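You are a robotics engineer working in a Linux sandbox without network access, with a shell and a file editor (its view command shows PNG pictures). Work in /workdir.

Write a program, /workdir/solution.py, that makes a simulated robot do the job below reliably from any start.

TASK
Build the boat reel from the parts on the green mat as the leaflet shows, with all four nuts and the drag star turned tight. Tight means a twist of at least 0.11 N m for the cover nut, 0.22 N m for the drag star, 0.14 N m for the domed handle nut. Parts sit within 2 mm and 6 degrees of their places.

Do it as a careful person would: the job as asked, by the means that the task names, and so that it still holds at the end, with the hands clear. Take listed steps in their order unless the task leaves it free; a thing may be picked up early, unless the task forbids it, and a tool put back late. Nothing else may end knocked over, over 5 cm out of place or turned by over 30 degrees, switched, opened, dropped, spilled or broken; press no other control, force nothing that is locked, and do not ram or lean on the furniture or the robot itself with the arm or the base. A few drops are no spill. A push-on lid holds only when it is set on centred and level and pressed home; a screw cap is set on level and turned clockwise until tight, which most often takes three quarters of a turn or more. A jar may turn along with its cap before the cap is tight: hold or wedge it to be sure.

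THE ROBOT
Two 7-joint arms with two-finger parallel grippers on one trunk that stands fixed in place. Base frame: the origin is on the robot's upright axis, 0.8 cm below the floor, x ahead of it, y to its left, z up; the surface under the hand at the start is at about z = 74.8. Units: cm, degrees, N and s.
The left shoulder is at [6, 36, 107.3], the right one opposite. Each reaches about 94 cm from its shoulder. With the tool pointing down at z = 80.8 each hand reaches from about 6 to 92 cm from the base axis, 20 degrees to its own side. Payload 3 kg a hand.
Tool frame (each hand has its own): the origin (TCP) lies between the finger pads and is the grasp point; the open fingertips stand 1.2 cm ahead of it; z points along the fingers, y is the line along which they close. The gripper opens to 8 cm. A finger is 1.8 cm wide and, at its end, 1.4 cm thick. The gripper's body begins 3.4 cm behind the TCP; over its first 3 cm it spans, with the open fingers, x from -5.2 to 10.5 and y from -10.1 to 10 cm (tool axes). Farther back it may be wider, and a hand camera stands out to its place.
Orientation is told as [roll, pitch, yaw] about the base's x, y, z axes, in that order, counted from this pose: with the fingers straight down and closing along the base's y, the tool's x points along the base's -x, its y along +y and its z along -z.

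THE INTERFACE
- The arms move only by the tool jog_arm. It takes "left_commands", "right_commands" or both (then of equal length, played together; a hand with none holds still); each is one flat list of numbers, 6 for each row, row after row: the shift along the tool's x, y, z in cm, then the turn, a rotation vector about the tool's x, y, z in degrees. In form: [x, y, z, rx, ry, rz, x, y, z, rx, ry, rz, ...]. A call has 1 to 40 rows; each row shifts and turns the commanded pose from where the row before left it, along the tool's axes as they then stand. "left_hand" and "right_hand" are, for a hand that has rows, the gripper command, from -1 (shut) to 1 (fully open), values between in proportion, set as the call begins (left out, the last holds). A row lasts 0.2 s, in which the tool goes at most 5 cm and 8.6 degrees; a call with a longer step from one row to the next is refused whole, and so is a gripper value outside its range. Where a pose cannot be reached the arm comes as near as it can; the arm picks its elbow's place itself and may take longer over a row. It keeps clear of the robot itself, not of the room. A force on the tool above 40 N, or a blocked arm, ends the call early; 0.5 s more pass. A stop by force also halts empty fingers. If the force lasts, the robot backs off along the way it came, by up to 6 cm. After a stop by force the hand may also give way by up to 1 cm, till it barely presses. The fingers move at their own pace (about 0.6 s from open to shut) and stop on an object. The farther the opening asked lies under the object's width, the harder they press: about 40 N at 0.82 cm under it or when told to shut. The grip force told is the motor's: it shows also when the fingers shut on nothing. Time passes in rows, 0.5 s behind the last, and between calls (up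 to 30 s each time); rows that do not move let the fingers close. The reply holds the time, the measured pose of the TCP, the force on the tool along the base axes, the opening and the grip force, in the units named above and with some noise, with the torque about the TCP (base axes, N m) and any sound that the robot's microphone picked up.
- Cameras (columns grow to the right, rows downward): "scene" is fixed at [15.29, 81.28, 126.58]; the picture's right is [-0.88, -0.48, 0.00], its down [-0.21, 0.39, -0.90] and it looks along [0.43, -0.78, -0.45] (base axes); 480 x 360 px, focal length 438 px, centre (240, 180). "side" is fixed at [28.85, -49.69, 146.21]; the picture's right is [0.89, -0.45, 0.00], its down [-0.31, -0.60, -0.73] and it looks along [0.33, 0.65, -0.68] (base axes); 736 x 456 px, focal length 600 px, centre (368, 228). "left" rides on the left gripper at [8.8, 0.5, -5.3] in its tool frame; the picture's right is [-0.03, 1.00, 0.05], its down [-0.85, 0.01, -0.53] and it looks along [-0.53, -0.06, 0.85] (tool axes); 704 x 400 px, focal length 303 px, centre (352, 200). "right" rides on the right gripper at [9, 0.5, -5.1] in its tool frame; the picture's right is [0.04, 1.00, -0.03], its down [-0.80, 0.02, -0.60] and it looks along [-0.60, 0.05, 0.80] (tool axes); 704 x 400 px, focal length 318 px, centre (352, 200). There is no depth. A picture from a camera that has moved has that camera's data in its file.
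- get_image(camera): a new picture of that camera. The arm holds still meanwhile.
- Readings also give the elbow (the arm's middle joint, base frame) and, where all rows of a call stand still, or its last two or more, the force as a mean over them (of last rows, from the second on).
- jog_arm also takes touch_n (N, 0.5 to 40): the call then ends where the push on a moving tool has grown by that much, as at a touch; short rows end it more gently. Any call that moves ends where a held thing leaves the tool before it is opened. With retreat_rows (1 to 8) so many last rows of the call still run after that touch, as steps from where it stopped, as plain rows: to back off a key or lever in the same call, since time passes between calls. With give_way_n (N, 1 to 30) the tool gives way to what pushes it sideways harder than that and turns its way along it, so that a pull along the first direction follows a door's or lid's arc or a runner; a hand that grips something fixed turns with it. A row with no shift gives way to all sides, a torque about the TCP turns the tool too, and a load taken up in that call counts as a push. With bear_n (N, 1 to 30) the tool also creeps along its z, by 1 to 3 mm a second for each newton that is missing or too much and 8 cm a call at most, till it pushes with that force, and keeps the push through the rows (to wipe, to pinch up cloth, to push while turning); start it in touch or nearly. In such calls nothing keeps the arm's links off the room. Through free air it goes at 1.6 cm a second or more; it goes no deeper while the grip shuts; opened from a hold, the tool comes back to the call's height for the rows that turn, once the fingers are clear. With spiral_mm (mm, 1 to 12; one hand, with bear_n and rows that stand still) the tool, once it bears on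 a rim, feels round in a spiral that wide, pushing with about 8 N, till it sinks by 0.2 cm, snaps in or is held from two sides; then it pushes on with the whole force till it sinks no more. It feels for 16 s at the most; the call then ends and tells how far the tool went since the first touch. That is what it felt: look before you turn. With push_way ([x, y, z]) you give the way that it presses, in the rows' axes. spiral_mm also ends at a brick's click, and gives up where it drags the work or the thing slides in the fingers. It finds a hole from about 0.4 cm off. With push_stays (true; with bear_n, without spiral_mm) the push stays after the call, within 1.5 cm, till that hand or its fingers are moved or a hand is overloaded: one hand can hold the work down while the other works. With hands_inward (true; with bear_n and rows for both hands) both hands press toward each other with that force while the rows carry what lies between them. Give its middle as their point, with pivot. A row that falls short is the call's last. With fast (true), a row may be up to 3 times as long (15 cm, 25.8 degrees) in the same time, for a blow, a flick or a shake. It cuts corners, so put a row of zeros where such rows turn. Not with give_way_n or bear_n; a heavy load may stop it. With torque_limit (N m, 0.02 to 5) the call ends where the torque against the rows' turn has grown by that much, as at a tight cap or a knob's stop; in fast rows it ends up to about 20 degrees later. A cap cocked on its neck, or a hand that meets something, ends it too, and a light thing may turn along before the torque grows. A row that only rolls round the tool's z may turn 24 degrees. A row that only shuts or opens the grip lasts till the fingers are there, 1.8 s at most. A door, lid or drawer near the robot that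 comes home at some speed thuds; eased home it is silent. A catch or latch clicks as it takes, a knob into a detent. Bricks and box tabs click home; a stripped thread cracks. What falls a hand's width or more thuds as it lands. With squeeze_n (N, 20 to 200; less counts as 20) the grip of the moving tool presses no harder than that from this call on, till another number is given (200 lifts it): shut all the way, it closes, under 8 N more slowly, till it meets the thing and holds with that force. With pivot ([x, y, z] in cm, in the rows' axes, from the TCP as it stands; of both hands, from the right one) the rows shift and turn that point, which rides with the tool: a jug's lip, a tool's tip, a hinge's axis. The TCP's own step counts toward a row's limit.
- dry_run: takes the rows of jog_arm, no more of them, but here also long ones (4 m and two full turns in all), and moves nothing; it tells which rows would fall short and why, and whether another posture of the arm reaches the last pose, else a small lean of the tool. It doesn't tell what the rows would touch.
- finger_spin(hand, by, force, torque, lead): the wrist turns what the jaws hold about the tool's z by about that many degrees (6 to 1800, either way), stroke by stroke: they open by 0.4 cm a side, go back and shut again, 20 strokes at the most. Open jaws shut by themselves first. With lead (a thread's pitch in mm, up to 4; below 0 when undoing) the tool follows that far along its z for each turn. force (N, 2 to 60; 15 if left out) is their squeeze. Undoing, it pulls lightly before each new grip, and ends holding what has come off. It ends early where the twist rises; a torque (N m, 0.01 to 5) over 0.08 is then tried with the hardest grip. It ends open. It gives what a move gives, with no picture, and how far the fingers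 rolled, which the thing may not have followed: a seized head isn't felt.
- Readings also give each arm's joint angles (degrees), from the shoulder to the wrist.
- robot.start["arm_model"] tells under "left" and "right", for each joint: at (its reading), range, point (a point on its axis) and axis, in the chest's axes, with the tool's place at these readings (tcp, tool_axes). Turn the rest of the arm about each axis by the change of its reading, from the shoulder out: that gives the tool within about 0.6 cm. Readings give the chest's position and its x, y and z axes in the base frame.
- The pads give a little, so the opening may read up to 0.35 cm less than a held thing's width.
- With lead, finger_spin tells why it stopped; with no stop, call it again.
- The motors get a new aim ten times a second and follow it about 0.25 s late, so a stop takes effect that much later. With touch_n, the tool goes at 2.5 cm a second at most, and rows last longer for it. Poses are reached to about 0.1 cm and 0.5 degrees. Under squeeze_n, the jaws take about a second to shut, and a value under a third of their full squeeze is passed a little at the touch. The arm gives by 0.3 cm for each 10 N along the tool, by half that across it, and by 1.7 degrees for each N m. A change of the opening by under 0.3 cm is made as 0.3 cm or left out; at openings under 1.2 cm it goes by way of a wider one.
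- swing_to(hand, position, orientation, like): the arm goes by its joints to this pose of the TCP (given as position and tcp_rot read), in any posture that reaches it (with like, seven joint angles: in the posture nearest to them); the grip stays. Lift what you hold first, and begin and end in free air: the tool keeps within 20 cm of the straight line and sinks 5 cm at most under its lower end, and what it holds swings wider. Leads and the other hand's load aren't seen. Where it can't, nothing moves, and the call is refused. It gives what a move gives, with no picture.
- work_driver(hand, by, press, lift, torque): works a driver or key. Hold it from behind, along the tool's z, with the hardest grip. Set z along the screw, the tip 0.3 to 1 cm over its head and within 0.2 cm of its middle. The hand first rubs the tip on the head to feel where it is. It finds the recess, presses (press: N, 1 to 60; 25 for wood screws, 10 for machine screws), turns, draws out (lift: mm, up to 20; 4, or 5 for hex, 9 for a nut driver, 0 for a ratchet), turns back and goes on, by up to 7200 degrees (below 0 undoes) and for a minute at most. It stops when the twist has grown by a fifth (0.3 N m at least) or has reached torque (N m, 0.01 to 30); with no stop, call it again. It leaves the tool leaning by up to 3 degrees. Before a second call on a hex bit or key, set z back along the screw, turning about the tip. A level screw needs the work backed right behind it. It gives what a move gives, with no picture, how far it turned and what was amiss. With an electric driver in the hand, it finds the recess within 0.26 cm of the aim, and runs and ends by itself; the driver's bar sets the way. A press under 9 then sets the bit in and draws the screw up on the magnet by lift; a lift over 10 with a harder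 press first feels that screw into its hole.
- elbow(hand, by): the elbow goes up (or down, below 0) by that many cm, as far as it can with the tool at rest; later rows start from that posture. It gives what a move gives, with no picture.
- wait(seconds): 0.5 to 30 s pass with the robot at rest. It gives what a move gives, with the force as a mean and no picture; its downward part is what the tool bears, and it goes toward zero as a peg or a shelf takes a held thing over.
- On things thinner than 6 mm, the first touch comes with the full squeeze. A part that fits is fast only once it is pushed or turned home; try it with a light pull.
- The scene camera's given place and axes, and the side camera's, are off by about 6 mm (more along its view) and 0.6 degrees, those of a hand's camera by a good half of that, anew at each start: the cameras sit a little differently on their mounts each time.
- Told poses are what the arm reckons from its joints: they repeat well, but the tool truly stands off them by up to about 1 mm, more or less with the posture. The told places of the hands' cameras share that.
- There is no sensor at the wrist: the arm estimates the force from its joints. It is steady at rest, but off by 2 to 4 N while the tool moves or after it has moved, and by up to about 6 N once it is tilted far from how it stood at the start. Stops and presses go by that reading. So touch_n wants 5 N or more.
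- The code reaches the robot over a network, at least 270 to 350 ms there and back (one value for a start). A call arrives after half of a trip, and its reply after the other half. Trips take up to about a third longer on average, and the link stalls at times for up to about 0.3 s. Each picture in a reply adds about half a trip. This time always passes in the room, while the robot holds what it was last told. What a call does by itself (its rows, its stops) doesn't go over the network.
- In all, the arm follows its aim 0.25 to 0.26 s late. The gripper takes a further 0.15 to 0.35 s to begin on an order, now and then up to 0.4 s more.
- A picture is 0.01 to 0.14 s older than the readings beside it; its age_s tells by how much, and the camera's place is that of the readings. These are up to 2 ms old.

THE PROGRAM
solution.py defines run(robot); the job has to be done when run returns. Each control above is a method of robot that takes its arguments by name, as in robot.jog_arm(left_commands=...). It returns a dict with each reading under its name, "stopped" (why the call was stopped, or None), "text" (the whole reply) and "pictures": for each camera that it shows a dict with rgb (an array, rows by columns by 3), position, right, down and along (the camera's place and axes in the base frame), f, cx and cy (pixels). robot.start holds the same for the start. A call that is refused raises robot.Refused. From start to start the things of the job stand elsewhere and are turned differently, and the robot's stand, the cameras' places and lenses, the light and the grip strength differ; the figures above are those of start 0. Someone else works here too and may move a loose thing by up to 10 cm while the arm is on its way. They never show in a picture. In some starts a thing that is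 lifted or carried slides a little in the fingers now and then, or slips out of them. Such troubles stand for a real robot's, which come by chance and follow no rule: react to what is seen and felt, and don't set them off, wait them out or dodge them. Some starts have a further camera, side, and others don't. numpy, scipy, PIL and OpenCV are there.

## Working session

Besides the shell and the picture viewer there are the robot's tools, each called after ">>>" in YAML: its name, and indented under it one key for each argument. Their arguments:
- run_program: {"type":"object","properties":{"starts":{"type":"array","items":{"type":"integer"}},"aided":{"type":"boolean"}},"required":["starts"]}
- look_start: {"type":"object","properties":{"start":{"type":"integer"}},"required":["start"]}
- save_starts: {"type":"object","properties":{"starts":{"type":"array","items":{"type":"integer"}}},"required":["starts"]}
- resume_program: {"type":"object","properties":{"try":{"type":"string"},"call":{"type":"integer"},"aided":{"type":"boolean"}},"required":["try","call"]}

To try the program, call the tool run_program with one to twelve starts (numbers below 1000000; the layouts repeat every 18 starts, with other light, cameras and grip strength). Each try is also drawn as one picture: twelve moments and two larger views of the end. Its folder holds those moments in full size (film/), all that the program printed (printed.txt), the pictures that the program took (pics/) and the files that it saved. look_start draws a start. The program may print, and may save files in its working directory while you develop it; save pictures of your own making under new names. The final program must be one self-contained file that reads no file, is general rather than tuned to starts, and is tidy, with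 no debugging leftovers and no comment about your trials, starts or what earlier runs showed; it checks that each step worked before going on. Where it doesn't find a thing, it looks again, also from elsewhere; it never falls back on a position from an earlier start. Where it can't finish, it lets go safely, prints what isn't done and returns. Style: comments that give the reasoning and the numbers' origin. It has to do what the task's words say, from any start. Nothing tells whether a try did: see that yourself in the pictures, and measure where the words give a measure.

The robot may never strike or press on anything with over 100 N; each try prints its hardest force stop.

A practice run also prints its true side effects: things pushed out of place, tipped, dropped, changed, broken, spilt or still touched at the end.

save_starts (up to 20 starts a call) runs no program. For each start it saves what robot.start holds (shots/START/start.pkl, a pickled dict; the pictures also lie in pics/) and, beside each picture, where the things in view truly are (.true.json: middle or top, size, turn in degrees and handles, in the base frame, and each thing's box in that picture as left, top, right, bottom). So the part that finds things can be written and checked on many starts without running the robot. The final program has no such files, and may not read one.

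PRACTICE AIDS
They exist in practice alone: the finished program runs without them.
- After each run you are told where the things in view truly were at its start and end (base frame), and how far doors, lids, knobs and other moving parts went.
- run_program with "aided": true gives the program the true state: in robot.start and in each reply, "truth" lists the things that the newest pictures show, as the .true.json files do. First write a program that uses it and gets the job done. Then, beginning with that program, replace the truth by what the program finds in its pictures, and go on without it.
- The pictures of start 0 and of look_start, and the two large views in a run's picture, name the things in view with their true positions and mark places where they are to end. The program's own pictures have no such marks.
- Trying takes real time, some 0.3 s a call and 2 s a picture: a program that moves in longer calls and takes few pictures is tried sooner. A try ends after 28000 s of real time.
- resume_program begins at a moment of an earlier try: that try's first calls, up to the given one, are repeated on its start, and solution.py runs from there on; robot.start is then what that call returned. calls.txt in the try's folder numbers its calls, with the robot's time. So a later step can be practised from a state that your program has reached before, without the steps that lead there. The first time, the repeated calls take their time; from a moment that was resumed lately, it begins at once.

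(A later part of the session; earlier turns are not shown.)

```bash
cd /workdir; cp src/*.py src_v6/; sync; cat dev/b.sh dev/full.py dev/hooks.py; cat src/00_head.py src/10_solids.py
```

```text
#!/bin/bash
cd /workdir; cat src/*.py dev/hooks.py "${@/#/dev/}" > solution.py; python3 -m py_compile solution.py; date
_run=run; _debug=debug
def debug(w,*a):
    if w=='bench': BB[:]=a
    elif w=='tight': pass
    else:
        if w=='FAILED': print('FAILED',TAG[0],*a)
        _debug(w,*a)
def run(robot):
    try: _run(Spy(robot))
    finally: dump()

# ======== development hooks ========
import ctypes,resource
cv2.setNumThreads(1); LIBC=ctypes.CDLL('libc.so.6')
import pickle,time,os,sys,traceback,io,zlib,glob
np.set_printoptions(suppress=True,precision=2,linewidth=200)
LOG=[]; TRUTH={}; NCALL=[0]; VERBOSE=[False]; TAG=['']; CK={}; T0=time.time(); BB=[]
STD=('stops so far','time_s','left_','right_','chest','left joints','right joints','taken')
def extra(r): return [l for l in r['text'].split('\n') if not l.startswith(STD)]
class Spy:
    def __init__(s,robot): s._r=robot; s._a=None; s.start=robot.start; s.Refused=robot.Refused; s.note(robot.start)
    def note(s,r):
        if r.get('truth'):
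            TRUTH['now']=r['truth']
    def __getattr__(s,n):
        def f(**k):
            NCALL[0]+=1
            r=getattr(s._r,n)(**k); s.note(r); s.last=r
            a=k.get('hand') or (getattr(s,'_a',None) if n=='wait' else 'left' if 'left_commands' in k else 'right' if 'right_commands' in k else None)
            s._a=a or s._a
            if a and n not in ('dry_run','elbow'):
                o={x:y for x,y in k.items() if 'commands' not in x and x!='hand'}
                say(f'  [{NCALL[0]}]',n if n!='jog_arm' else '',a[0],{x:(round(y,2) if isinstance(y,float) else y) for x,y in o.items()} or '',r[a+'_position'],r[a+'_tcp_rot'],'F',r[a+'_force'],'T',r[a+'_ft_torque'],'w',r[a+'_gripper_width'],r[a+'_grip_force'],' | '.join(extra(r)).replace("the force on the tool changed by as much as was asked; the commanded pose now lies on the row's line, as far along as the tool got",'TOUCH'))
            return r
        return f
def say(*a):
    with open('dbg.txt','a') as f: print(*a,file=f)
    if VERBOSE[0]: print(*a)
def look(self):
    p=dict(self.picture()); v=View(p,self.camera,self.opening); v.id=len(LOG)
    by=[f.name for f in traceback.extract_stack()[-4:-1]]
    p.update(arm=self.name,p=v.tool.p,R=v.tool.R,w=self.opening,tag='survey' if 'survey' in by else by[-1]+' '+TAG[0],call=NCALL[0],truth=TRUTH.get('now'),by=by)
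    os.makedirs('views',exist_ok=True); cv2.imwrite('views/%d.png'%v.id,p['rgb']); p['rgb']=None; LOG.append(p); LIBC.malloc_trim(0)
    return v
Arm.look=look
TNAME={'bearing':'bearing','spool':'spool','bridge':'gear bridge','ratchet wheel':'ratchet','pinion':'pinion gear','drive gear':'brass drive gear','drag disc':'carbon','pressure plate':'pressure','gear cover':'gear cover','cover nut':'cover nut','spacer sleeve':'sleeve','drag star':'drag star','handle':'twin grip','handle nut':'domed'}
def true(k,p):
    T=[t for t in TRUTH.get('now',[]) if TNAME[k.name] in t['name']]
    return min(T,key=lambda t:norm(t['centre']-p)) if T else None
def vs(k,b,R=np.eye(3)):
    t=true(k,b.pose.p)
    return '' if not t else 'err %s t%d'%((np.r_[b.middle[:2],b.skin[:,2].min()]+(k is STAR)*.24*heading(t['yaw'])-(*t['centre'][:2],t['foot_top_z'][0]))@R,t['tilt'])
def named():
    N={}
    for n,v in list(globals().items()):
        if isinstance(v,(type,Kind,Shape)) and getattr(v,'__module__',None)==Kind.__module__: N[n]=v
        if isinstance(v,Kind): N[n+'.shape']=v.shape; N[n+'.fallen']=v.fallen; N.update({f'{n}.{i}':h for i,h in enumerate(v.holds)})
    return N
def dumps(x):
    ids={id(v):n for n,v in named().items()}
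    class P(pickle.Pickler):
        def persistent_id(s,o): return 'robot' if isinstance(o,Spy) else 'none' if isinstance(o,View) else ids.get(id(o))
    f=io.BytesIO(); P(f).dump(x); return zlib.compress(f.getvalue(),1)
def loads(d,robot):
    N=dict(named(),robot=robot,none=None)
    class U(pickle.Unpickler):
        def persistent_load(s,n): return N[n]
    return U(io.BytesIO(zlib.decompress(d))).load()
def resume(robot,n,call):
    d=open(f'/workdir/runs/{n[0]:03d}_start{n[1]}/ck/{call}','rb').read(); NCALL[0]=call; x=loads(d,robot); BB[:]=x[:1]; return x
def debug(w,*a):
    if w in('found','sighted'):
        k,sc,b=a; say(' ',w,len(LOG)-1,k.name,'%.2f'%sc,b.pose.p,'t%.0f'%b.pose.tilt,vs(k,b)); LOG[-1].setdefault('fit',[]).append((w,k.name,b.pose.p,b.pose.R,b.scale))
    elif w=='gripped':
        k,arm,v,b,g=a; say('  gripped',v.id,k.name,'%.2f'%match(b,[v]),'w %.2f'%(arm.opening-g.width),'load',arm.load.pose.p-g.pose.inverse().p,vs(k,b,v.tool.R)); LOG[-1].setdefault('fit',[]).append((w,k.name,b.pose.p,b.pose.R,b.scale))
    elif w=='held':
        k,arm,v,h,b,o=a; m0,m1=match(h,[v],o),match(b,[v],o)
        say(*(('  SLID',v.id,k.name,'%.2f %.2f'%(m0,m1),(b.pose.p-h.pose.p)@v.tool.R,(rotvec_of(b.pose.R@h.pose.R.T)@v.tool.R).round(1),'old',vs(k,h,v.tool.R),'new',vs(k,b,v.tool.R)) if b is not h else ('  held',v.id,k.name,'%.2f'%m0,vs(k,h,v.tool.R)))); LOG[-1].setdefault('fit',[]).append((w,k.name,b.pose.p,b.pose.R,b.scale))
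    elif w=='frame':
        f,g=a; say('  frame',f.pose.p-g.pose.p,'%.2f'%(f.pose.yaw-g.pose.yaw))
    elif w=='felt':
        p,arm,f,o,r=a; say('  felt',p.kind.name,o,f.local((arm.pose*arm.load.pose).p)-(*p.seat[:2],0),'to %.2f'%r,'w %.2f'%arm.opening)
    elif w=='placed':
        p,V,f=a; k=p.kind; b=f[2]; say('  placed',V[0].id,k.name,'%.2f rise %.2f lean %.1f'%(*f[:2],b.pose.tilt),vs(k,b))
        for v in V: LOG[v.id].setdefault('fit',[]).append((w,k.name,b.pose.p,b.pose.R,b.scale))
    elif w=='checkpoint':
        B,name,*more=a; BB[:]=[B]; os.makedirs('ck',exist_ok=True); open('ck/%d'%NCALL[0],'wb').write(dumps((B,*more))); dump(); say('CHECKPOINT',name,NCALL[0],'%ds cpu %ds %dMB'%(time.time()-T0,time.process_time(),resource.getrusage(0).ru_maxrss/1024))
    elif w=='move':
        p,m=a; TAG[0]=p.kind.name; say('MOVE',p.kind.name,m and (m.arm.name,'cost %.1f tilt %d rake %.1f yaw %d stroke %d'%(m.cost,m.grip.tilt,m.grip.rake,m.yaw,m.stroke)))
    else: say(w,*a)
def dump():
    pickle.dump(LOG,open('log.pkl','wb'))
    for B in BB: pickle.dump(dict(arms={a.name:dict(error=np.r_[a.camera.correction.p,rotvec_of(a.camera.correction.R)],frame=a.frame and (a.frame.pose.p,a.frame.pose.R,a.frame.scale),more=dict(white=a.camera.white)) for a in B.arms},truth=B.robot.start.get('truth')),open('state.pkl','wb'))
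_d0=debug
def debug(w,*a):
    if w=='candidates':
        F=sorted([f for f in a[1] if f[1]],key=lambda f:-f[0])[:5]; say('  cand',a[0].name,*['%.2f %s t%d lo%.1f;'%(s,b.middle[:2].round(1),b.pose.tilt,b.skin[:,2].min()-BB[0].level) for s,b in F])
    elif w=='lies':
        say('  lies',a[0].name,[v.id for v in a[1]],*['%d %.2f t%d lo%.1f;'%(e,s,b.pose.tilt,b.skin[:,2].min()-BB[0].level) for e,s,b in a[2]],a[2] and vs(a[0],max(a[2],key=lambda f:f[0])[2]))
    else: _d0(w,*a)
"""Builds the boat reel from the parts on the green mat, in the leaflet's order.

Every part is found by fitting an edge model of it to the hand cameras' pictures. It is
measured again in the fingers, brought over its place, lowered by feel, and looked at once
it is let go. Units: cm, degrees, N.
"""
import contextlib
import copy
import functools
import itertools
import math

import cv2
import numpy as np
from scipy import ndimage, optimize
from scipy.spatial import KDTree
from scipy.spatial.transform import Rotation

UP = np.array([0.0, 0.0, 1.0])


class Failed(Exception):
    """A step did not work."""


class Lost(Failed):
    """A part is no longer where it was."""


class Hopeless(Failed):
    """Trying again would not help."""


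# ---------------------------------------------------------------- geometry

def norm(v):
    return np.sqrt(np.einsum('...i,...i', v, v))


def unit(v):
    return np.asarray(v, float) / np.maximum(norm(v), 1e-12)[..., None]


def turn(rotvec):
    return Rotation.from_rotvec(rotvec, degrees=True).as_matrix()


def rotvec_of(R):
    return Rotation.from_matrix(R).as_rotvec(degrees=True)


def about_z(angle):
    return turn([0, 0, angle])


def heading(angle):
    return np.array([math.cos(math.radians(angle)), math.sin(math.radians(angle)), 0.0])


def azimuth(v):
    return math.degrees(math.atan2(v[1], v[0]))


def wrap(angle, period=360.0):
    return (angle + period / 2) % period - period / 2


def swing(a, b):
    """The shortest rotation that takes direction a to direction b."""
    axis = np.cross(a, b)
    angle = math.degrees(math.atan2(norm(axis), np.dot(a, b)))
    return turn(unit(axis if norm(axis) > 1e-9 else np.cross(a, [0.6, 0.8, 0.0])) * angle)


class Pose:
    """A place p and axes R (as columns)."""

    def __init__(self, p=(0, 0, 0), R=np.eye(3)):
        self.p, self.R = np.array(p, float), np.array(R, float)

    def __call__(self, points):
        return np.asarray(points, float) @ self.R.T + self.p

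    def __mul__(self, other):
        return Pose(self(other.p), self.R @ other.R)

    def inverse(self):
        return Pose(-self.R.T @ self.p, self.R.T)

    def moved(self, shift):
        return Pose(self.p + shift, self.R)

    @property
    def yaw(self):
        return azimuth(self.R[:, 0])

    @property
    def tilt(self):
        return math.degrees(math.acos(np.clip(self.R[2, 2], -1, 1)))


def about(point, rotvec):
    """A turn about an axis through the point."""
    return Pose(point, turn(rotvec)) * Pose(point).inverse()


# ---------------------------------------------------------------- solids and their edges
# An edge is a table with one row for each sample: point (3), tangent (3), and the side that
# is brighter when one walks along it, seen from above: 1 left, -1 right, 0 not known.

SAMPLE = 0.16  # spacing of the samples: some 3 px from 15 cm away
FAR = 2.5  # larger gaps than this are not worked out


def line_edge(a, b, bright=0):
    a, b = np.array(a, float), np.array(b, float)
    n = int(np.clip(norm(b - a) / SAMPLE, 1, 16))
    t = (np.arange(n)[:, None] + 0.5) / n
    return np.c_[a + t * (b - a), np.tile(unit(b - a), (n, 1)), np.full(n, bright)]


def circle_edge(x, y, z, r, bright=0):
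    n = int(np.clip(2 * math.pi * r / SAMPLE, 20, 90))
    a = np.arange(n) * 2 * math.pi / n
    c, s = np.cos(a), np.sin(a)
    return np.c_[x + r * c, y + r * s, np.full(n, z), -s, c, np.zeros(n), np.full(n, bright)]


def span(origin, step, low, high):
    """The range of t in which origin + t * step lies between low and high."""
    step = np.where(abs(step) < 1e-9, 1e-9, step)
    a, b = (low - origin) / step, (high - origin) / step
    return np.minimum(a, b), np.maximum(a, b)


def spaced(a, b, step):
    return np.linspace(a, b, math.ceil(np.max(abs(np.subtract(b, a))) / step) + 1)


def tapered_box(sections, step):
    """Points on the skin of a body whose cross sections (z, x0, x1, y0, y1) are rectangles."""
    slices = np.vstack([spaced(a, b, step) for a, b in zip(sections, sections[1:])])
    points = []
    for i, (z, x0, x1, y0, y1) in enumerate(slices):
        points += [(x, y, z) for x in spaced(x0, x1, step) for y in spaced(y0, y1, step)
                   if i in (0, len(slices) - 1) or x in (x0, x1) or y in (y0, y1)]
    return np.unique(np.round(points, 3), axis=0)


class Rod:
    """An upright cylinder with bores (x, y, radius). `show` names the edges that a picture
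    has: t(op rim), b(ottom rim), s(ides), h(oles on top), u (holes underneath); capitals where the
    top is the brighter side."""

    def __init__(self, r, z0, z1, show='', at=(0, 0), bores=()):
        self.r, self.z0, self.z1, self.show = r, z0, z1, show
        self.at, self.bores = np.array(at, float)[:2], bores

    def edges(self, eye):
        out = []
        if 't' in self.show.lower():
            out.append(circle_edge(*self.at, self.z1, self.r, int('T' in self.show)))
        if 'b' in self.show:
            out.append(circle_edge(*self.at, self.z0, self.r))
        if 'h' in self.show.lower():
            out += [circle_edge(x, y, self.z1, r, -int('H' in self.show)) for x, y, r in self.bores]
        if 'u' in self.show:
            out += [circle_edge(x, y, self.z0, r) for x, y, r in self.bores]
        way = eye[:2] - self.at
        if 's' in self.show and norm(way) > 1.2 * self.r:
            half = math.degrees(math.acos(self.r / norm(way)))
            for side in (-half, half):
                x, y = self.at + self.r * heading(azimuth(way) + side)[:2]
                out.append(line_edge((x, y, self.z0), (x, y, self.z1)))
        return out

    def hides(self, points, eye):
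        ray = eye - points
        t0, t1 = np.clip(span(points[:, 2], ray[:, 2], self.z0 + 0.004, self.z1 - 0.004), 0, 1)
        start, flat = points[:, :2], ray[:, :2]
        t = np.clip(((self.at - start) * flat).sum(1) / np.maximum((flat * flat).sum(1), 1e-9), t0, t1)
        hit = (t1 > t0) & (norm(start + t[:, None] * flat - self.at) < self.r - 0.004)
        for x, y, r in self.bores:
            hit &= np.maximum(norm(start + t0[:, None] * flat - (x, y)),
                              norm(start + t1[:, None] * flat - (x, y))) > r + 0.004
        return hit

    def distance(self, points):
        side = norm(points[..., :2] - self.at) - self.r
        end = abs(points[..., 2] - (self.z0 + self.z1) / 2) - (self.z1 - self.z0) / 2
        return np.hypot(np.maximum(side, 0), np.maximum(end, 0)) + np.minimum(np.maximum(side, end), 0)

    def surface(self, step):
        return np.vstack([circle_edge(*self.at, z, self.r)[::2, :3] for z in spaced(self.z0, self.z1, step)])


class Block:
    """A box between two corners; `show` 't' if its top rim is seen."""

    def __init__(self, low, high, show=''):
        self.low, self.high, self.show = np.array(low, float), np.array(high, float), show

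    def edges(self, eye):
        (x0, y0, _), (x1, y1, z) = self.low, self.high
        return outline([(x0, y0), (x1, y0), (x1, y1), (x0, y1)], z).edges(eye) if self.show else []

    def hides(self, points, eye):
        t0, t1 = span(points, eye - points, self.low + 0.004, self.high - 0.004)
        return np.maximum(t0.max(1), 0) < np.minimum(t1.min(1), 1)

    def distance(self, points):
        d = abs(points - (self.low + self.high) / 2) - (self.high - self.low) / 2
        return norm(np.maximum(d, 0)) + np.minimum(d.max(-1), 0)

    def surface(self, step):
        (x0, y0, z0), (x1, y1, z1) = self.low, self.high
        return tapered_box([(z0, x0, x1, y0, y1), (z1, x0, x1, y0, y1)], step)


class Lines:
    """Edges that are seen but have no bulk."""

    def __init__(self, rows):
        self.rows = rows

    def edges(self, eye):
        return self.rows

    def hides(self, points, eye):
        return np.zeros(len(points), bool)

    def distance(self, points):
        return np.full(points.shape[:-1], np.inf)

    def surface(self, step):
        return np.vstack(self.rows)[::3, :3]


def outline(corners, z, bright=0):
    """A closed level polygon."""
    corners = [(x, y, z) for x, y, *_ in corners]
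    return Lines([line_edge(a, b, bright) for a, b in zip(corners, corners[1:] + corners[:1])])


class Shape(list):
    """A list of solids, with points on its skin and the upright cylinder that bounds it."""

    def __init__(self, solids):
        super().__init__(solids)
        self.skin = np.vstack([solid.surface(0.5) for solid in solids])
        self.bound = Rod(norm(self.skin[:, :2]).max() + 0.01, self.skin[:, 2].min(), self.skin[:, 2].max())


class Body:
    """A shape at a pose, in a size."""

    def __init__(self, shape, pose, scale=1.0):
        self.shape, self.pose, self.scale = shape, pose, scale

    def at(self, pose):
        return Body(self.shape, pose, self.scale)

    def point(self, local):
        return self.pose(np.asarray(local, float) * self.scale)

    def local(self, points):
        return (np.asarray(points) - self.pose.p) @ self.pose.R / self.scale

    def hides(self, points, eye):
        points, eye = self.local(points), self.local(eye)
        hidden = self.shape.bound.hides(points, eye)
        return np.any([solid.hides(points, eye) for solid in self.shape], axis=0) if hidden.any() else hidden

    @property
    def skin(self):
        return self.point(self.shape.skin)

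    @property
    def middle(self):
        return self.point([0, 0, self.shape.bound.z1 / 2])

    def gap(self, points):
        """The least distance to the points, below 0 inside; FAR at the most."""
        top = self.pose.p[2] + self.shape.bound.z1 + self.shape.bound.r * norm(self.pose.R[2, :2])
        points = self.local(points[points[:, 2] < top + FAR])
        points = points[self.shape.bound.distance(points) < FAR]
        return min(FAR, *(solid.distance(points).min() * self.scale for solid in self.shape)) if len(points) else FAR

    def edges(self, view, others=()):
        """The edge samples, in the body's own axes, that the view can see."""
        eye = view.pose.p
        rows = np.vstack([edge for solid in self.shape for edge in solid.edges(self.local(eye))])
        rows = rows[view.shows(self.point(rows[:, :3]))]
        for body in (self, *others):
            rows = rows[~body.hides(self.point(rows[:, :3]), eye)]
        return rows
```

```bash
cd /workdir; cat src/20_models.py src/30_vision.py src/35_search.py
```

```text
# ---------------------------------------------------------------- the reel's parts
# Sizes were measured from close pictures and are those of a reel whose posts stand 4.28 cm from
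# its axis; the whole kit comes a few percent larger or smaller, which the fit of the frame
# tells. Each shape has its origin under its middle, z up, x toward the reel's foot.

POSTS = [heading(a)[:2] * 4.28 for a in (0, 115, -115)]
SHAFT = (-2.62, 0.0)  # the drive shaft stands opposite the foot

FRAME = Shape([
    Rod(1.49, 2.3, 2.72, 'TH', bores=[(0, 0, 1.15)]),  # the bearing's cup
    Rod(5.17, 2.25, 2.38, 'TH', bores=[(0, 0, 4.84)]), Rod(5.1, 0.5, 2.3),  # the side plate with its bright rim
    *(Rod(0.447, 2.35, 7.6, 'Ts', post) for post in POSTS), *(Rod(0.235, 7.6, 11.5, 's', post) for post in POSTS),
    Block((4.55, -1.2, 2), (5.6, 1.2, 7.15)), Block((5.3, -3.3, 3), (6.2, 3.3, 5.65)),  # the foot
    Block((-5.94, -6.13, 0), (7.92, 6.13, 0.51), 't'), Block((6.09, -3.74, 0), (7.21, 3.74, 6.1), 't')])  # the stand
# The two flat rings come on the pegs of a wooden board; its origin lies between them.
BOARD = Shape([Block((-7.4, -3.3, 0), (7.4, 13.6, 1.1), 't'), *(Rod(0.74, 1.1, 2.3, '', (x, 0)) for x in (-3.95, 3.95))])


class Hold:
    """A way to grip a part: its width there, the fingertips' height over its foot, the grip's middle, the tool's
    yaws against the part if not all will do, and how much deeper the tips go by feel, round a thin part."""

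    def __init__(self, width, tips, at=(0, 0), closing=None, sink=0.0):
        self.width, self.tips, self.at, self.closing, self.sink = width, tips, at, closing, sink


class Kind:
    """A sort of part.

    rims: (height, radii) of the circles that it is first recognised by; `mark` is their middle.
    paint: (radius, height) of a ring on its top, whose colour tells it from others.
    holds: the first is for fitting it; the others only do for moving it about the mat.
    period: degrees after which it looks the same; None if it is round.
    falls: the tilts at which it can come to rest once it has fallen over. A ring that is alike at both
        ends has no head to stand on.
    underside: the edges that show only then, if they are not just the rims of its cylinders.
    ribs: (radius, lower and upper height) of a knurl or of teeth round its side.
    """

    def __init__(self, name, solids, rims, paint, colour, *holds, mark=(0, 0), period=None,
                 falls=(), underside=(), ribs=None):
        self.name, self.shape, self.colour, self.period, self.falls = name, Shape(solids), colour, period, falls
        self.mark, self.radii = np.array([*mark, rims[0]]), rims[1]
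        self.paint = circle_edge(*mark, paint[1] + 0.01, paint[0])[:, :3]
        self.holds, self.radius, self.height = holds, self.shape.bound.r, float(self.shape.bound.z1)
        self.ribs = ribs
        self.fallen = Shape([*solids, *underside] if underside else [
            Rod(s.r, s.z0, s.z1, 'tbs' + 'h' * (s.z1 == self.height) + 'u' * (s.z0 == 0), s.at, s.bores)
            if s.z1 - s.z0 > 0.25 or s.z0 == 0 else s for s in solids])

    def striped(self):
        """The fallen shape with lines for its ribs, which tell a rough search which way it lies."""
        radius, *ends = self.ribs
        return Shape([*self.fallen, Lines([line_edge(*(heading(angle) * (radius + 0.02) + z * UP for z in ends))
                                           for angle in range(0, 360, 24)])])

    @property
    def small(self):
        """Whether it is too small to stay leaning on another thing."""
        return self.radius < 1.2

    @property
    def waist(self):
        """The height of the middle of its widest piece."""
        return self.shape.skin[norm(self.shape.skin[:, :2]) > 0.95 * self.radius, 2].mean()

    @property
    def flat(self):
        """Whether it cannot rest on its side, but has a wrong way up."""
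        return self.falls == [180]

    @property
    def spin(self):
        """How far a fit may turn it about its axis."""
        return 5.0 if self.period else 0.0

    def turns(self, step=3):
        """The turns about its axis in which it looks different."""
        return [about_z(yaw) for yaw in np.arange(0, self.period or 1, step)]


def ring(r, height, bore, show='TsH'):
    return Rod(r, 0, height, show, bores=[(0, 0, bore)])


def ratchet_teeth(z):
    return outline([heading(30 * k + a) * r for k in range(12) for r, a in ((1.53, 0), (1.3, 2.8))], z)


def star_arms(z):
    return outline([heading(72 * k) * r + heading(72 * k + 90) * w
                    for k in range(5) for r, w in ((0.65, -0.47), (2.66, -0.235), (2.66, 0.235))], z)


def star_shape():
    arms = [Rod(w, 0.3, 1.0, '', heading(72 * k) * r) for k in range(5) for r, w in ((1.3, 0.38), (1.9, 0.3), (2.4, 0.24))]
    return [Rod(1.05, 0, 0.5), ring(0.78, 1.0, 0.515, 'H'), star_arms(1.0), *arms]


def handle_shape():
    slot = [(0.42 * math.cos(a), np.clip(0.42 * math.sin(a), -0.29, 0.29)) for a in np.arange(16) * math.pi / 8]
    shape = [Block((-1.04, -0.8, 0), (1.04, 0.8, 0.6), 't'), outline(slot, 0.6, -1), Block((-5, -0.5, 0), (5, 0.5, 0.3))]
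    for end in (-1, 1):
        shape += [outline([(end * 1.0, -0.69), (end * 5.06, -0.52), (end * 5.06, 0.52), (end * 1.0, 0.69)], 0.3),
                  Rod(0.6, 0.3, 1.6, '', (end * 4.59, 0)), Rod(0.8, 1.6, 2.6, '', (end * 4.59, 0)),
                  Rod(0.98, 2.6, 2.68, 't', (end * 4.59, 0)), Rod(0.7, 2.68, 3.0, '', (end * 4.59, 0))]
    return shape


def handle_profile():
    """The bar's underside, and the outline of the two cone-shaped knobs."""
    knobs = [[(end * 4.59 + x, 0, z) for x, z in ((-0.6, 1.2), (-0.99, 2.62), (-0.7, 3), (0.7, 3), (0.99, 2.62), (0.6, 1.2))]
             for end in (-1, 1)]
    bar = [(-5.06, -0.52), (-1, -0.69), (1, -0.69), (5.06, -0.52)]
    return [outline(bar + [(-x, -y) for x, y in bar], 0), Lines([line_edge(a, b) for k in knobs for a, b in zip(k, k[1:])])]


BEARING = Kind('bearing', [ring(1.09, 1.0, 0.5), Rod(1.0, 0.99, 1.0, 'H', bores=[(0, 0, 0.9)]),
                           Rod(0.66, 0.99, 1.0, 'T', bores=[(0, 0, 0.6)])],
               (1.0, [1.1, 0.5]), (0.78, 1.0), 'red', Hold(2.2, 0.52), falls=[90])
SPOOL = Kind('spool', [Rod(0.47, 0, 1.0), Rod(3.57, 1.02, 1.08, 't'), Rod(3.18, 1.1, 4.7, 's'), Rod(3.57, 4.7, 4.76, 't'),
                       Rod(0.71, 4.8, 4.98, 't'), Rod(0.475, 4.98, 7.02, 's'), Rod(0.4, 7.02, 7.1, 't')],
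             (4.76, [3.55]), (2.5, 4.8), 'gold', Hold(0.94, 5.3), falls=[90, 142],
             underside=[Rod(0.47, 0, 1.0, 'bs'), Rod(3.57, 1.02, 1.08, 'b'), Rod(3.57, 4.7, 4.76, 'b')])
BRIDGE = Kind('bridge', [Rod(5.13, 0, 0.4, 'tH', bores=[(0, 0, 0.5)] + [(*p, 0.27) for p in POSTS]),
                         Rod(0.47, 0.4, 5.8, 'st', SHAFT), Rod(0.3, 5.8, 6.4, '', SHAFT),
                         Rod(0.24, 6.4, 7.35, 's', SHAFT)],
              (0.4, [5.13, 0.5]), (3.5, 0.4), 'steel', Hold(0.94, 4.0, SHAFT), period=360)
RATCHET = Kind('ratchet wheel', [ring(1.28, 0.4, 0.5, 'h'), ratchet_teeth(0.4)], (0.4, [1.42]), (0.9, 0.4), 'dark',
               Hold(2.75, 0.3, sink=0.6), period=30, falls=[180], underside=[ring(1.28, 0.4, 0.5, 'u'), ratchet_teeth(0)])
PINION = Kind('pinion', [ring(0.77, 1.5, 0.49, 'tH')], (1.5, [0.77, 0.49]), (0.62, 1.5), 'steel',
              Hold(1.56, 0.7), falls=[90], underside=[ring(0.87, 1.5, 0.49, 'tbsu')], ribs=(0.87, 0, 1.5))
GEAR = Kind('drive gear', [ring(1.84, 1.0, 0.5, 'tH')], (1.0, [1.82, 0.5]), (1.2, 1.0), 'gold', Hold(3.54, 0.3))
DISC = Kind('drag disc', [ring(1.59, 0.2, 0.52, 'th')], (0.2, [1.6]), (1.1, 0.2), 'dark', Hold(3.2, 0.3, sink=0.6))
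PLATE = Kind('pressure plate', [ring(1.48, 0.18, 0.5, 't'), Rod(0.71, 0.18, 0.86, 'tH', bores=[(0, 0, 0.5)])],
             (0.18, [1.48]), (1.15, 0.18), 'steel', Hold(1.42, 0.3), Hold(2.96, 0.3, sink=0.6), falls=[180])
COVER = Kind('gear cover', [Rod(5.12, 0, 2.6, 'tsh', bores=[(*SHAFT, 0.78)] + [(*p, 0.26) for p in POSTS]),
                            Rod(1.08, 2.6, 3.77, 'Ts')],
             (2.6, [5.12]), (3.6, 2.6), 'blue', Hold(2.16, 2.85), period=360)
NUT = Kind('cover nut', [ring(0.6, 0.3, 0.26, ''), Rod(0.85, 0.3, 1.2, 'tH', bores=[(0, 0, 0.26)])],
           (1.2, [0.85, 0.26]), (0.56, 1.2), 'steel', Hold(1.66, 0.25), falls=[42, 90, 180], ribs=(0.85, 0.3, 1.2))
SLEEVE = Kind('spacer sleeve', [ring(0.745, 1.67, 0.51, 'tsbH')], (1.67, [0.745, 0.51]), (0.63, 1.67), 'steel',
              Hold(1.48, 0.5), falls=[90])
STAR = Kind('drag star', star_shape(), (1.0, [0.515]), (0.7, 1.0), 'gold',
            Hold(4.2, 0.25, (0.55, 0), (90, 270)),  # one pad on an arm's end, one between two arms
            period=72, falls=[180], underside=[ring(1.05, 0.5, 0.515, 'bu'), star_arms(0.3)])
HANDLE = Kind('handle', handle_shape(), (2.68, [0.98]), (0.5, 3.0), 'dark',
              Hold(1.6, 0.12, closing=(0, 180)), Hold(1.9, 1.7, (4.59, 0)), mark=(4.59, 0), period=180,
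              falls=[85], underside=handle_profile())
CAP = Kind('handle nut', [ring(0.68, 0.3, 0.26, ''), Rod(0.98, 0.3, 1.25, 'tbs'), Rod(0.6, 1.25, 1.46)],
           (1.25, [1.0]), (0.6, 1.35), 'gold', Hold(1.94, 0.25), falls=[90, 180],
           underside=[ring(0.68, 0.3, 0.26, 'bsu'), Rod(0.76, 1.25, 1.26, 't')], ribs=(0.98, 0.3, 1.25))


# ---------------------------------------------------------------- the hand
# Cross sections (z, x0, x1, y0, y1) in the tool frame; a finger's y counts from its pad.

TIP = 1.2  # the fingertips stand this far ahead of the TCP
FINGER_TIP = [(TIP, -0.9, 0.9, 0, 1.3), (-0.6, -0.9, 0.9, 0, 1.35)]
FINGER_NECK = [(-0.6, -1.05, 1.05, 0.7, 1.6), (-2.3, -1.05, 1.05, 1.6, 2.7), (-3.6, -1.05, 1.05, 1.2, 2.7)]
FINGER = np.vstack([tapered_box(FINGER_TIP, 0.35), tapered_box(FINGER_NECK, 0.45)])
FLANGE = [Block((-4.6, -8.5, -16), (4.6, 8.5, -10.5)), Block((-6, -6, -27), (6, 6, -16))]  # the arm's last link
HOUSING = np.vstack([
    tapered_box([(-3.4, -1.5, 1.5, -9.9, 9.9), (-4.3, -1.85, 1.85, -10.2, 10.2)], 0.45),
    tapered_box([(-4.3, -1.85, 1.85, -10.2, 10.2), (-12.6, -2.0, 2.0, -10.4, 10.4)], 0.9),
    tapered_box([(-4.3, -1.9, 1.9, -3.0, 3.0), (-9.4, -3.1, 3.1, -3.0, 3.0)], 0.7),  # it thickens toward the wrist
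    tapered_box([(-4.5, -5.2, -2.0, -1.6, 1.6), (-8.2, -5.2, -2.0, -1.6, 1.6)], 0.5),  # box at the back
    tapered_box([(-4.4, 7.7, 11.4, -1.6, 1.6), (-8.0, 7.7, 11.4, -1.6, 1.6)], 0.5),  # camera
    tapered_box([(-6.5, 7.0, 9.0, -0.5, 0.5), (-9.4, 2.5, 5.0, -0.5, 0.5)], 0.5),  # its stalk
    *(solid.surface(2.5) for solid in FLANGE)])
SIGHT = spaced((7.5, 0.4, -4.4), (2.2, 0.1, -0.7), 0.5)  # the camera's line of sight toward the pads


def finger_points(opening):
    return np.vstack([(FINGER + (0, opening / 2, 0)) * (1, side, 1) for side in (-1, 1)])


def finger_pieces(opening):
    """Corners of convex pieces that cover the two fingers."""
    return [np.array([(x, side * (opening / 2 + y), z) for z, *across in piece
                      for x in across[:2] for y in across[2:]])
            for side in (-1, 1) for piece in (FINGER_TIP, FINGER_NECK)]


def pad_seams(opening):
    """The lines where the black pads meet the light fingers, and the fingers' ends, as the hand's
    own camera sees them."""
    rows = []
    for side in (-1, 1):
        front, back = side * (opening / 2 + 0.94), side * (opening / 2 + 0.8)
        rows += [line_edge((0.87, front, 0.65), (0.87, front, -0.55), side),
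                 line_edge((0.75, back, -0.62), (-0.75, back, -0.62), side),
                 line_edge((0.87, side * (opening / 2 + 0.1), 0.93), (0.87, side * (opening / 2 + 1.25), 0.93))]
    return Shape([Lines(rows)])


# ---------------------------------------------------------------- pictures and model fitting

def sample(image, uv):
    """Bilinear samples of an image at pixel places of any shape (..., 2)."""
    flat = np.asarray(uv, np.float32).reshape(-1, 2)
    grid = np.resize(flat, (len(flat) // 512 + 1, 512, 2))  # cv2.remap wants short rows
    out = cv2.remap(image, grid, None, cv2.INTER_LINEAR, borderMode=cv2.BORDER_REPLICATE)
    return out.reshape(-1, *image.shape[2:])[:len(flat)].reshape(np.shape(uv)[:-1] + image.shape[2:])


def edge_field(image, blur, faint):
    """Edge directions as doubled angles; their length goes from 0 (plain) through 0.5 (faint) to 1."""
    image = np.log(cv2.GaussianBlur(image, (0, 0), blur) + 25)  # so an edge is as strong in dim light as in bright
    gx = cv2.Sobel(image, cv2.CV_32F, 1, 0, scale=1 / 8)
    gy = cv2.Sobel(image, cv2.CV_32F, 0, 1, scale=1 / 8)
    xx, yy, xy = (gx * gx).mean(2), (gy * gy).mean(2), (gx * gy).mean(2)
    return np.dstack([xx - yy, 2 * xy]) / (xx + yy + faint ** 2)[..., None]


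class Camera:
    """A hand camera. `correction` is how it truly sits against its told pose, `white` its
    colour cast and exposure."""

    def __init__(self, mount):
        self.told_mount, self.correction, self.white = mount, Pose(), np.zeros(3)

    @property
    def mount(self):
        return self.told_mount * self.correction


# Middle and spread of log(R/G) and log(B/G) against the stand's grey, and of log(G) against the mat.
COLOURS = {'mat': [(-0.37, -0.27, -0.1), (0.07, 0.1, 0.35)], 'gold': [(0.26, -0.87, 0.3), (0.09, 0.27, 0.3)],
           'steel': [(0.03, -0.06, 0.55), (0.06, 0.07, 0.25)], 'dark': [(0.04, -0.05, -0.68), (0.06, 0.08, 0.25)],
           'red': [(0.63, -0.1, -0.2), (0.18, 0.08, 0.35)], 'blue': [(-0.28, 0.47, -0.38), (0.12, 0.13, 0.35)]}


def told_pose(picture):
    axes = np.array([picture['right'], picture['down'], picture['along']]).T
    return Pose(picture['position'], Rotation.from_matrix(axes).as_matrix())


class View:
    """One picture of a hand camera, prepared for edge work."""

    def __init__(self, picture, camera, opening):
        self.camera, self.told, self.f = camera, told_pose(picture), picture['f']
        self.centre = np.array([picture['cx'], picture['cy']]) - 0.5
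        self.tool = self.told * camera.told_mount.inverse()
        self.opening = opening
        self.rgb = np.asarray(picture['rgb'])
        self.smooth = cv2.GaussianBlur(self.rgb.astype(np.float32), (0, 0), 0.6)
        self.clear = np.zeros(self.rgb.shape[:2], np.uint8)
        self.clear[3:-3, 3:-3] = 1
        for piece in finger_pieces(opening):
            hull = cv2.convexHull(np.rint(self.project(self.tool(piece))).astype(np.int32))
            cv2.fillConvexPoly(self.clear, hull, 0)
            cv2.polylines(self.clear, [hull], True, 0, 5)
        self.fields = {}

    @property
    def pose(self):
        return self.told * self.camera.correction

    def project(self, points):
        pose = self.pose
        q = (np.asarray(points) - pose.p) @ pose.R
        return q[..., :2] / np.maximum(q[..., 2:], 0.5) * self.f + self.centre

    def rays(self, uv):
        R = self.pose.R
        return unit((np.asarray(uv, float) - self.centre) / self.f @ R[:, :2].T + R[:, 2])

    def shows(self, points):
        """Which points fall into the picture and not behind a finger."""
        return sample(self.clear, self.project(points)) > 0

    def with_fingers(self):
        """The same view with the fingers not masked."""
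        view = copy.copy(self)
        view.clear = np.pad(np.ones_like(self.clear)[3:-3, 3:-3], 3)
        return view

    def tints(self, points):
        red, green, blue = np.moveaxis(np.log(sample(self.smooth, self.project(points)) + 8), -1, 0)
        return np.stack([red - green, blue - green, green], -1) - self.camera.white

    def unlike(self, points, colour, leeway=1):
        """By how many spreads the picture at these points differs from the colour."""
        middle, spread = COLOURS[colour]
        return norm((self.tints(points) - middle) / spread / leeway)

    def visible(self, points, bodies):
        points = points[self.shows(points)]
        for body in bodies:
            points = points[~body.hides(points, self.pose.p)]
        return points

    def field(self, blur):
        if blur not in self.fields:  # a step of about a tenth in brightness counts as faint
            self.fields[blur] = edge_field(self.smooth, blur, 0.03 / (0.5 + blur))
        return self.fields[blur]

    def trace(self, body, rows):
        """Pixel places of edge samples, and their normals toward the edge's left side."""
        uv = self.project(body.point(rows[:, :3]))
        along = unit(self.project(body.point(rows[:, :3] + 0.01 * rows[:, 3:6])) - uv)
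        return uv, np.c_[along[:, 1], -along[:, 0]]

    def agreement(self, uv, normal, blur):
        """1 where the picture has an edge with that normal, 0 where plain, -1 where one crosses."""
        doubled = np.stack([normal[..., 0] ** 2 - normal[..., 1] ** 2,
                            2 * normal[..., 0] * normal[..., 1]], -1)
        return (sample(self.field(blur), uv) * doubled).sum(-1)

    def nearest_edges(self, uv, normal, bright, reach):
        """How far along each normal the likeliest edge lies, in px, and a weight for it."""
        steps = np.arange(-reach - 1, reach + 1.01, 0.25)
        sideways = np.c_[-normal[:, 1], normal[:, 0]]
        grid = (uv[:, None, None] + steps[None, :, None, None] * normal[:, None, None]
                + np.array([-1.0, 0, 1.0])[None, None, :, None] * sideways[:, None, None])
        profile = sample(self.smooth, grid).mean(2)
        profile /= profile.mean(1, keepdims=True) + 25
        slope = ndimage.gaussian_filter1d(profile, 2.0, axis=1, order=1, mode='nearest') * 4
        strength = np.sqrt((slope ** 2).mean(2))
        strength *= slope.mean(2) * bright[:, None] >= 0
        inner = strength[:, 1:-1]
        peaks = inner * (inner >= strength[:, :-2]) * (inner > strength[:, 2:]) * (abs(steps[1:-1]) <= reach)
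        i = np.arange(len(uv))
        best = (np.sqrt(peaks) * np.exp(-(steps[1:-1] / reach) ** 2)).argmax(1)
        a, b, c = strength[i, best], strength[i, best + 1], strength[i, best + 2]
        offset = steps[best + 1] + 0.125 * np.clip((c - a) / np.maximum(2 * b - a - c, 1e-9), -1, 1)
        return offset, np.clip((peaks[i, best] - 0.012) / 0.05, 0, 1)


def match(body, views, others=()):
    """How well the body's edges lie on the pictures' edges: about 0.8 if it is there, 0 if not."""
    scores = []
    for view in views:
        rows = body.edges(view, others)
        if len(rows):  # from close by, more blur evens out teeth and knurls
            blur = 0.6 if norm(view.pose.p - body.pose.p) > 19 else 1.0
            scores.append(view.agreement(*view.trace(body, rows), blur))
    scores = np.concatenate(scores) if scores else []
    return float(np.sum(scores) / (len(scores) + 5))


def adjust(scene, spread, reaches, guess=0.0):
    """Least squares on edge distances. scene(x) lists (view, body, others) for the unknowns x,
    which are expected within `spread` of 0. Returns x and its covariance."""
    spread = np.asarray(spread, float)
    x, normal_matrix = np.zeros(len(spread)) + guess, np.diag(spread ** -2.0)
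    for reach in reaches:
        found = []
        for view, body, others in scene(x):
            rows = body.edges(view, others)
            uv, normal = view.trace(body, rows)
            found.append((rows, normal, *view.nearest_edges(uv, normal, rows[:, 6], reach)))

        def across(y):
            return np.concatenate([(view.project(body.point(rows[:, :3])) * normal).sum(1)
                                   for (view, body, _), (rows, normal, _, _) in zip(scene(y), found)])

        here = across(x)
        jacobian = np.array([(across(x + 1e-3 * e) - here) / 1e-3 for e in np.eye(len(x))]).T
        offset = np.concatenate([f[2] for f in found])
        strength = np.concatenate([f[3] for f in found])
        step = np.zeros(len(x))
        for width in np.geomspace(reach, max(0.4, reach / 5), 6):
            weight = strength / (1 + ((offset - jacobian @ step) / width) ** 2) ** 2 / 0.5 ** 2
            normal_matrix = jacobian.T @ (jacobian * weight[:, None]) + np.diag(spread ** -2.0)
            step = np.linalg.solve(normal_matrix, jacobian.T @ (weight * offset) - x / spread ** 2)
        x = x + step
    return x, np.linalg.inv(normal_matrix)


def refine(body, views, others=(), rise=0.0, lean=0.0, spin=0.0, swivel=0.0, grow=0.0, reaches=(3, 2, 1.5), riders=()):
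    """Fits the body to the views. It may always shift sideways; rise (cm), lean, spin about its axis and swivel about
    the vertical (degrees) and grow (share of its size) say how far it may change in those ways. Riders move with it."""
    spread = np.array([1.0, 1.0, rise, lean, lean, spin, swivel, grow])
    free = spread > 0

    def changed(x):
        y = np.zeros(8)
        y[free] = x
        R = about_z(y[6]) @ body.pose.R @ turn(y[3:6])
        return Body(body.shape, Pose(body.pose.p + y[:3], R), body.scale * (1 + y[7]))

    def scene(x):
        trial = changed(x)
        group = [trial] + [rider.at(trial.pose * body.pose.inverse() * rider.pose) for rider in riders]
        return [(view, one, [*others, *(rest for rest in group if rest is not one)]) for view in views for one in group]

    return changed(adjust(scene, spread[free], reaches)[0])


def grid(reach, step, heights=(0,)):
    """Shifts on a level square grid."""
    line = np.arange(-int(reach / step), int(reach / step) + 1) * step
    return np.array(list(itertools.product(line, line, heights)))


def raster(corner, size, cell):
    """The points of a level square as rows and columns."""
    x, y = np.meshgrid(np.arange(0, size, cell), np.arange(0, size, cell))
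    return np.dstack([x, y, np.zeros_like(x)]) + corner


def scan(bodies, views, shifts, others=(), blur=1.0):
    """Tries each of the bodies at each shift; returns the best match and the body so placed."""
    best = (-np.inf, bodies[0])
    for body in bodies:
        total, count = np.zeros(len(shifts)), 5
        for view in views:
            rows = body.edges(view, others)
            rows = rows[::len(rows) * len(shifts) // 200000 + 1]
            uv = view.project(body.point(rows[:, :3])[None] + shifts[:, None])
            total += (view.agreement(uv, view.trace(body, rows)[1], blur) * sample(view.clear, uv)).sum(1)
            count += len(rows)
        if total.max() / count > best[0]:
            best = (total.max() / count, body.at(body.pose.moved(shifts[total.argmax()])))
    return best


class Plan:
    """A view redrawn as seen from straight above. Level circles at any height are circles in it."""

    def __init__(self, view, level, middle, half, cell):
        self.view, self.eye, self.level, self.cell = view, view.pose.p, level, cell
        self.corner = np.array([middle[0] - half, middle[1] - half, level])
        points = raster(self.corner, 2 * half, cell)
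        field = edge_field(sample(view.smooth, view.project(points)), 0.6, 0.03)
        self.field = cv2.split(field * view.shows(points)[..., None])

    def circles(self, z, radii, least, most=12):
        """(score, middle) of the places where concentric circles of these radii lie at height z."""
        grown = (self.eye[2] - self.level) / (self.eye[2] - z)
        radii = np.array(radii) * grown / self.cell
        n = int(radii.max()) + 2
        y, x = np.mgrid[-n:n + 1, -n:n + 1]
        rings = [np.maximum(0, 1 - abs(np.hypot(x, y) - r)) for r in radii]
        kernel, angle = np.mean([r / r.sum() for r in rings], axis=0), 2 * np.arctan2(y, x)
        score = (cv2.filter2D(self.field[0], -1, kernel * np.cos(angle), borderType=cv2.BORDER_CONSTANT)
                 + cv2.filter2D(self.field[1], -1, kernel * np.sin(angle), borderType=cv2.BORDER_CONSTANT))
        peaks = (score >= cv2.dilate(score, np.ones((9, 9)))) & (score > least)
        found = [(score[y, x], self.eye + (self.corner + (x * self.cell, y * self.cell, 0) - self.eye) / grown)
                 for y, x in np.argwhere(peaks)]
        return sorted(found, key=lambda f: -f[0])[:most]


def find_frame(view, level):
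    """The reel's frame in one view, as (match, body). Its size stands in for the unknown height."""
    plan = Plan(view, level + 2.4, (65, view.pose.p[1] / 3), 45, 0.15)
    seeds = [(score, middle, scale) for scale in np.arange(0.88, 1.1, 0.02)
             for score, middle in plan.circles(level + 2.4, np.array([5.17, 4.84]) * scale, 0.15, 2)]
    best = (0.0, None)
    for _, middle, scale in sorted(seeds, key=lambda seed: -seed[0])[:6]:
        turned = [Body(FRAME, Pose(middle - 2.4 * scale * UP, about_z(yaw)), scale) for yaw in range(0, 360, 5)]
        body = refine(scan(turned, [view], grid(0, 1))[1], [view], spin=5, grow=0.03)
        best = max(best, (match(body, [view]), body), key=lambda b: b[0])
    return best


def calibrated(camera, views, rough):
    """Sets the camera's correction and returns the frame. The hand's known shifts between the views give
    the frame's size and the camera's turn; the fingers in the pictures give the camera's place."""
    def scene(x):
        camera.correction = Pose(x[:3], turn(x[3:6]))
        frame = Body(FRAME, Pose(rough.pose.p + x[6:9], about_z(rough.pose.yaw + x[9])), rough.scale + x[10])
        return [(view, frame, ()) for view in views] + fingers

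    # The told camera pose is too far off for one edge search, so each thing is first found alone.
    camera.correction = Pose()
    fingers = [(view.with_fingers(), Body(pad_seams(view.opening), view.tool), ()) for view in views]
    shifts = grid(1.2, 0.06, np.arange(-1.2, 1.21, 0.06)) @ views[0].tool.R.T
    shift = shifts[sum(contrasts(view, seams, shifts) for view, seams, _ in fingers).argmax()]
    marks = [np.array([(*post, z) for post in POSTS for z in (2.4, 9)])] * len(views)
    marks += [np.array([(0, y, 0) for y in (-4, 4)])] * len(views)
    alone = [refine(scan([rough], [view], grid(2.0, 0.2, np.arange(-2, 2.1, 0.5)), blur=1.5)[1], [view],
                    rise=1, lean=1, spin=3, grow=0.03, reaches=(5, 3, 2, 1.5)) for view in views]
    alone += [seams.at(seams.pose.moved(shift)) for _, seams, _ in fingers]
    seen = [view.project(body.point(points)) for view, body, points in zip(views * 2, alone, marks)]
    spread = np.array([0.4] * 3 + [0.5] * 3 + [1, 1, 1, 2, 0.04])

    def misfit(x):
        return np.concatenate([(view.project(body.point(points)) - uv).ravel()
                               for (view, body, _), points, uv in zip(scene(x), marks, seen)] + [x / spread])

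    guess = optimize.least_squares(misfit, np.zeros(11), loss='soft_l1').x
    return scene(adjust(scene, spread, (2.5, 1.5, 1.5), guess)[0])[0][1]


def contrasts(view, body, shifts):
    """For each shift of the body, how large a step in brightness, of the right sign, its edges have."""
    rows, image, total = body.edges(view)[::2], np.log(view.smooth + 25), np.zeros(len(shifts))
    for row, normal in zip(rows, view.trace(body, rows)[1]):
        uv = view.project(body.point(row[:3]) + shifts)
        rise = sample(image, uv + 1.5 * normal) - sample(image, uv - 1.5 * normal)
        total += np.clip((rise * row[6] if row[6] else abs(rise)).mean(1), -0.4, 0.4) * sample(view.clear, uv)
    return total
```

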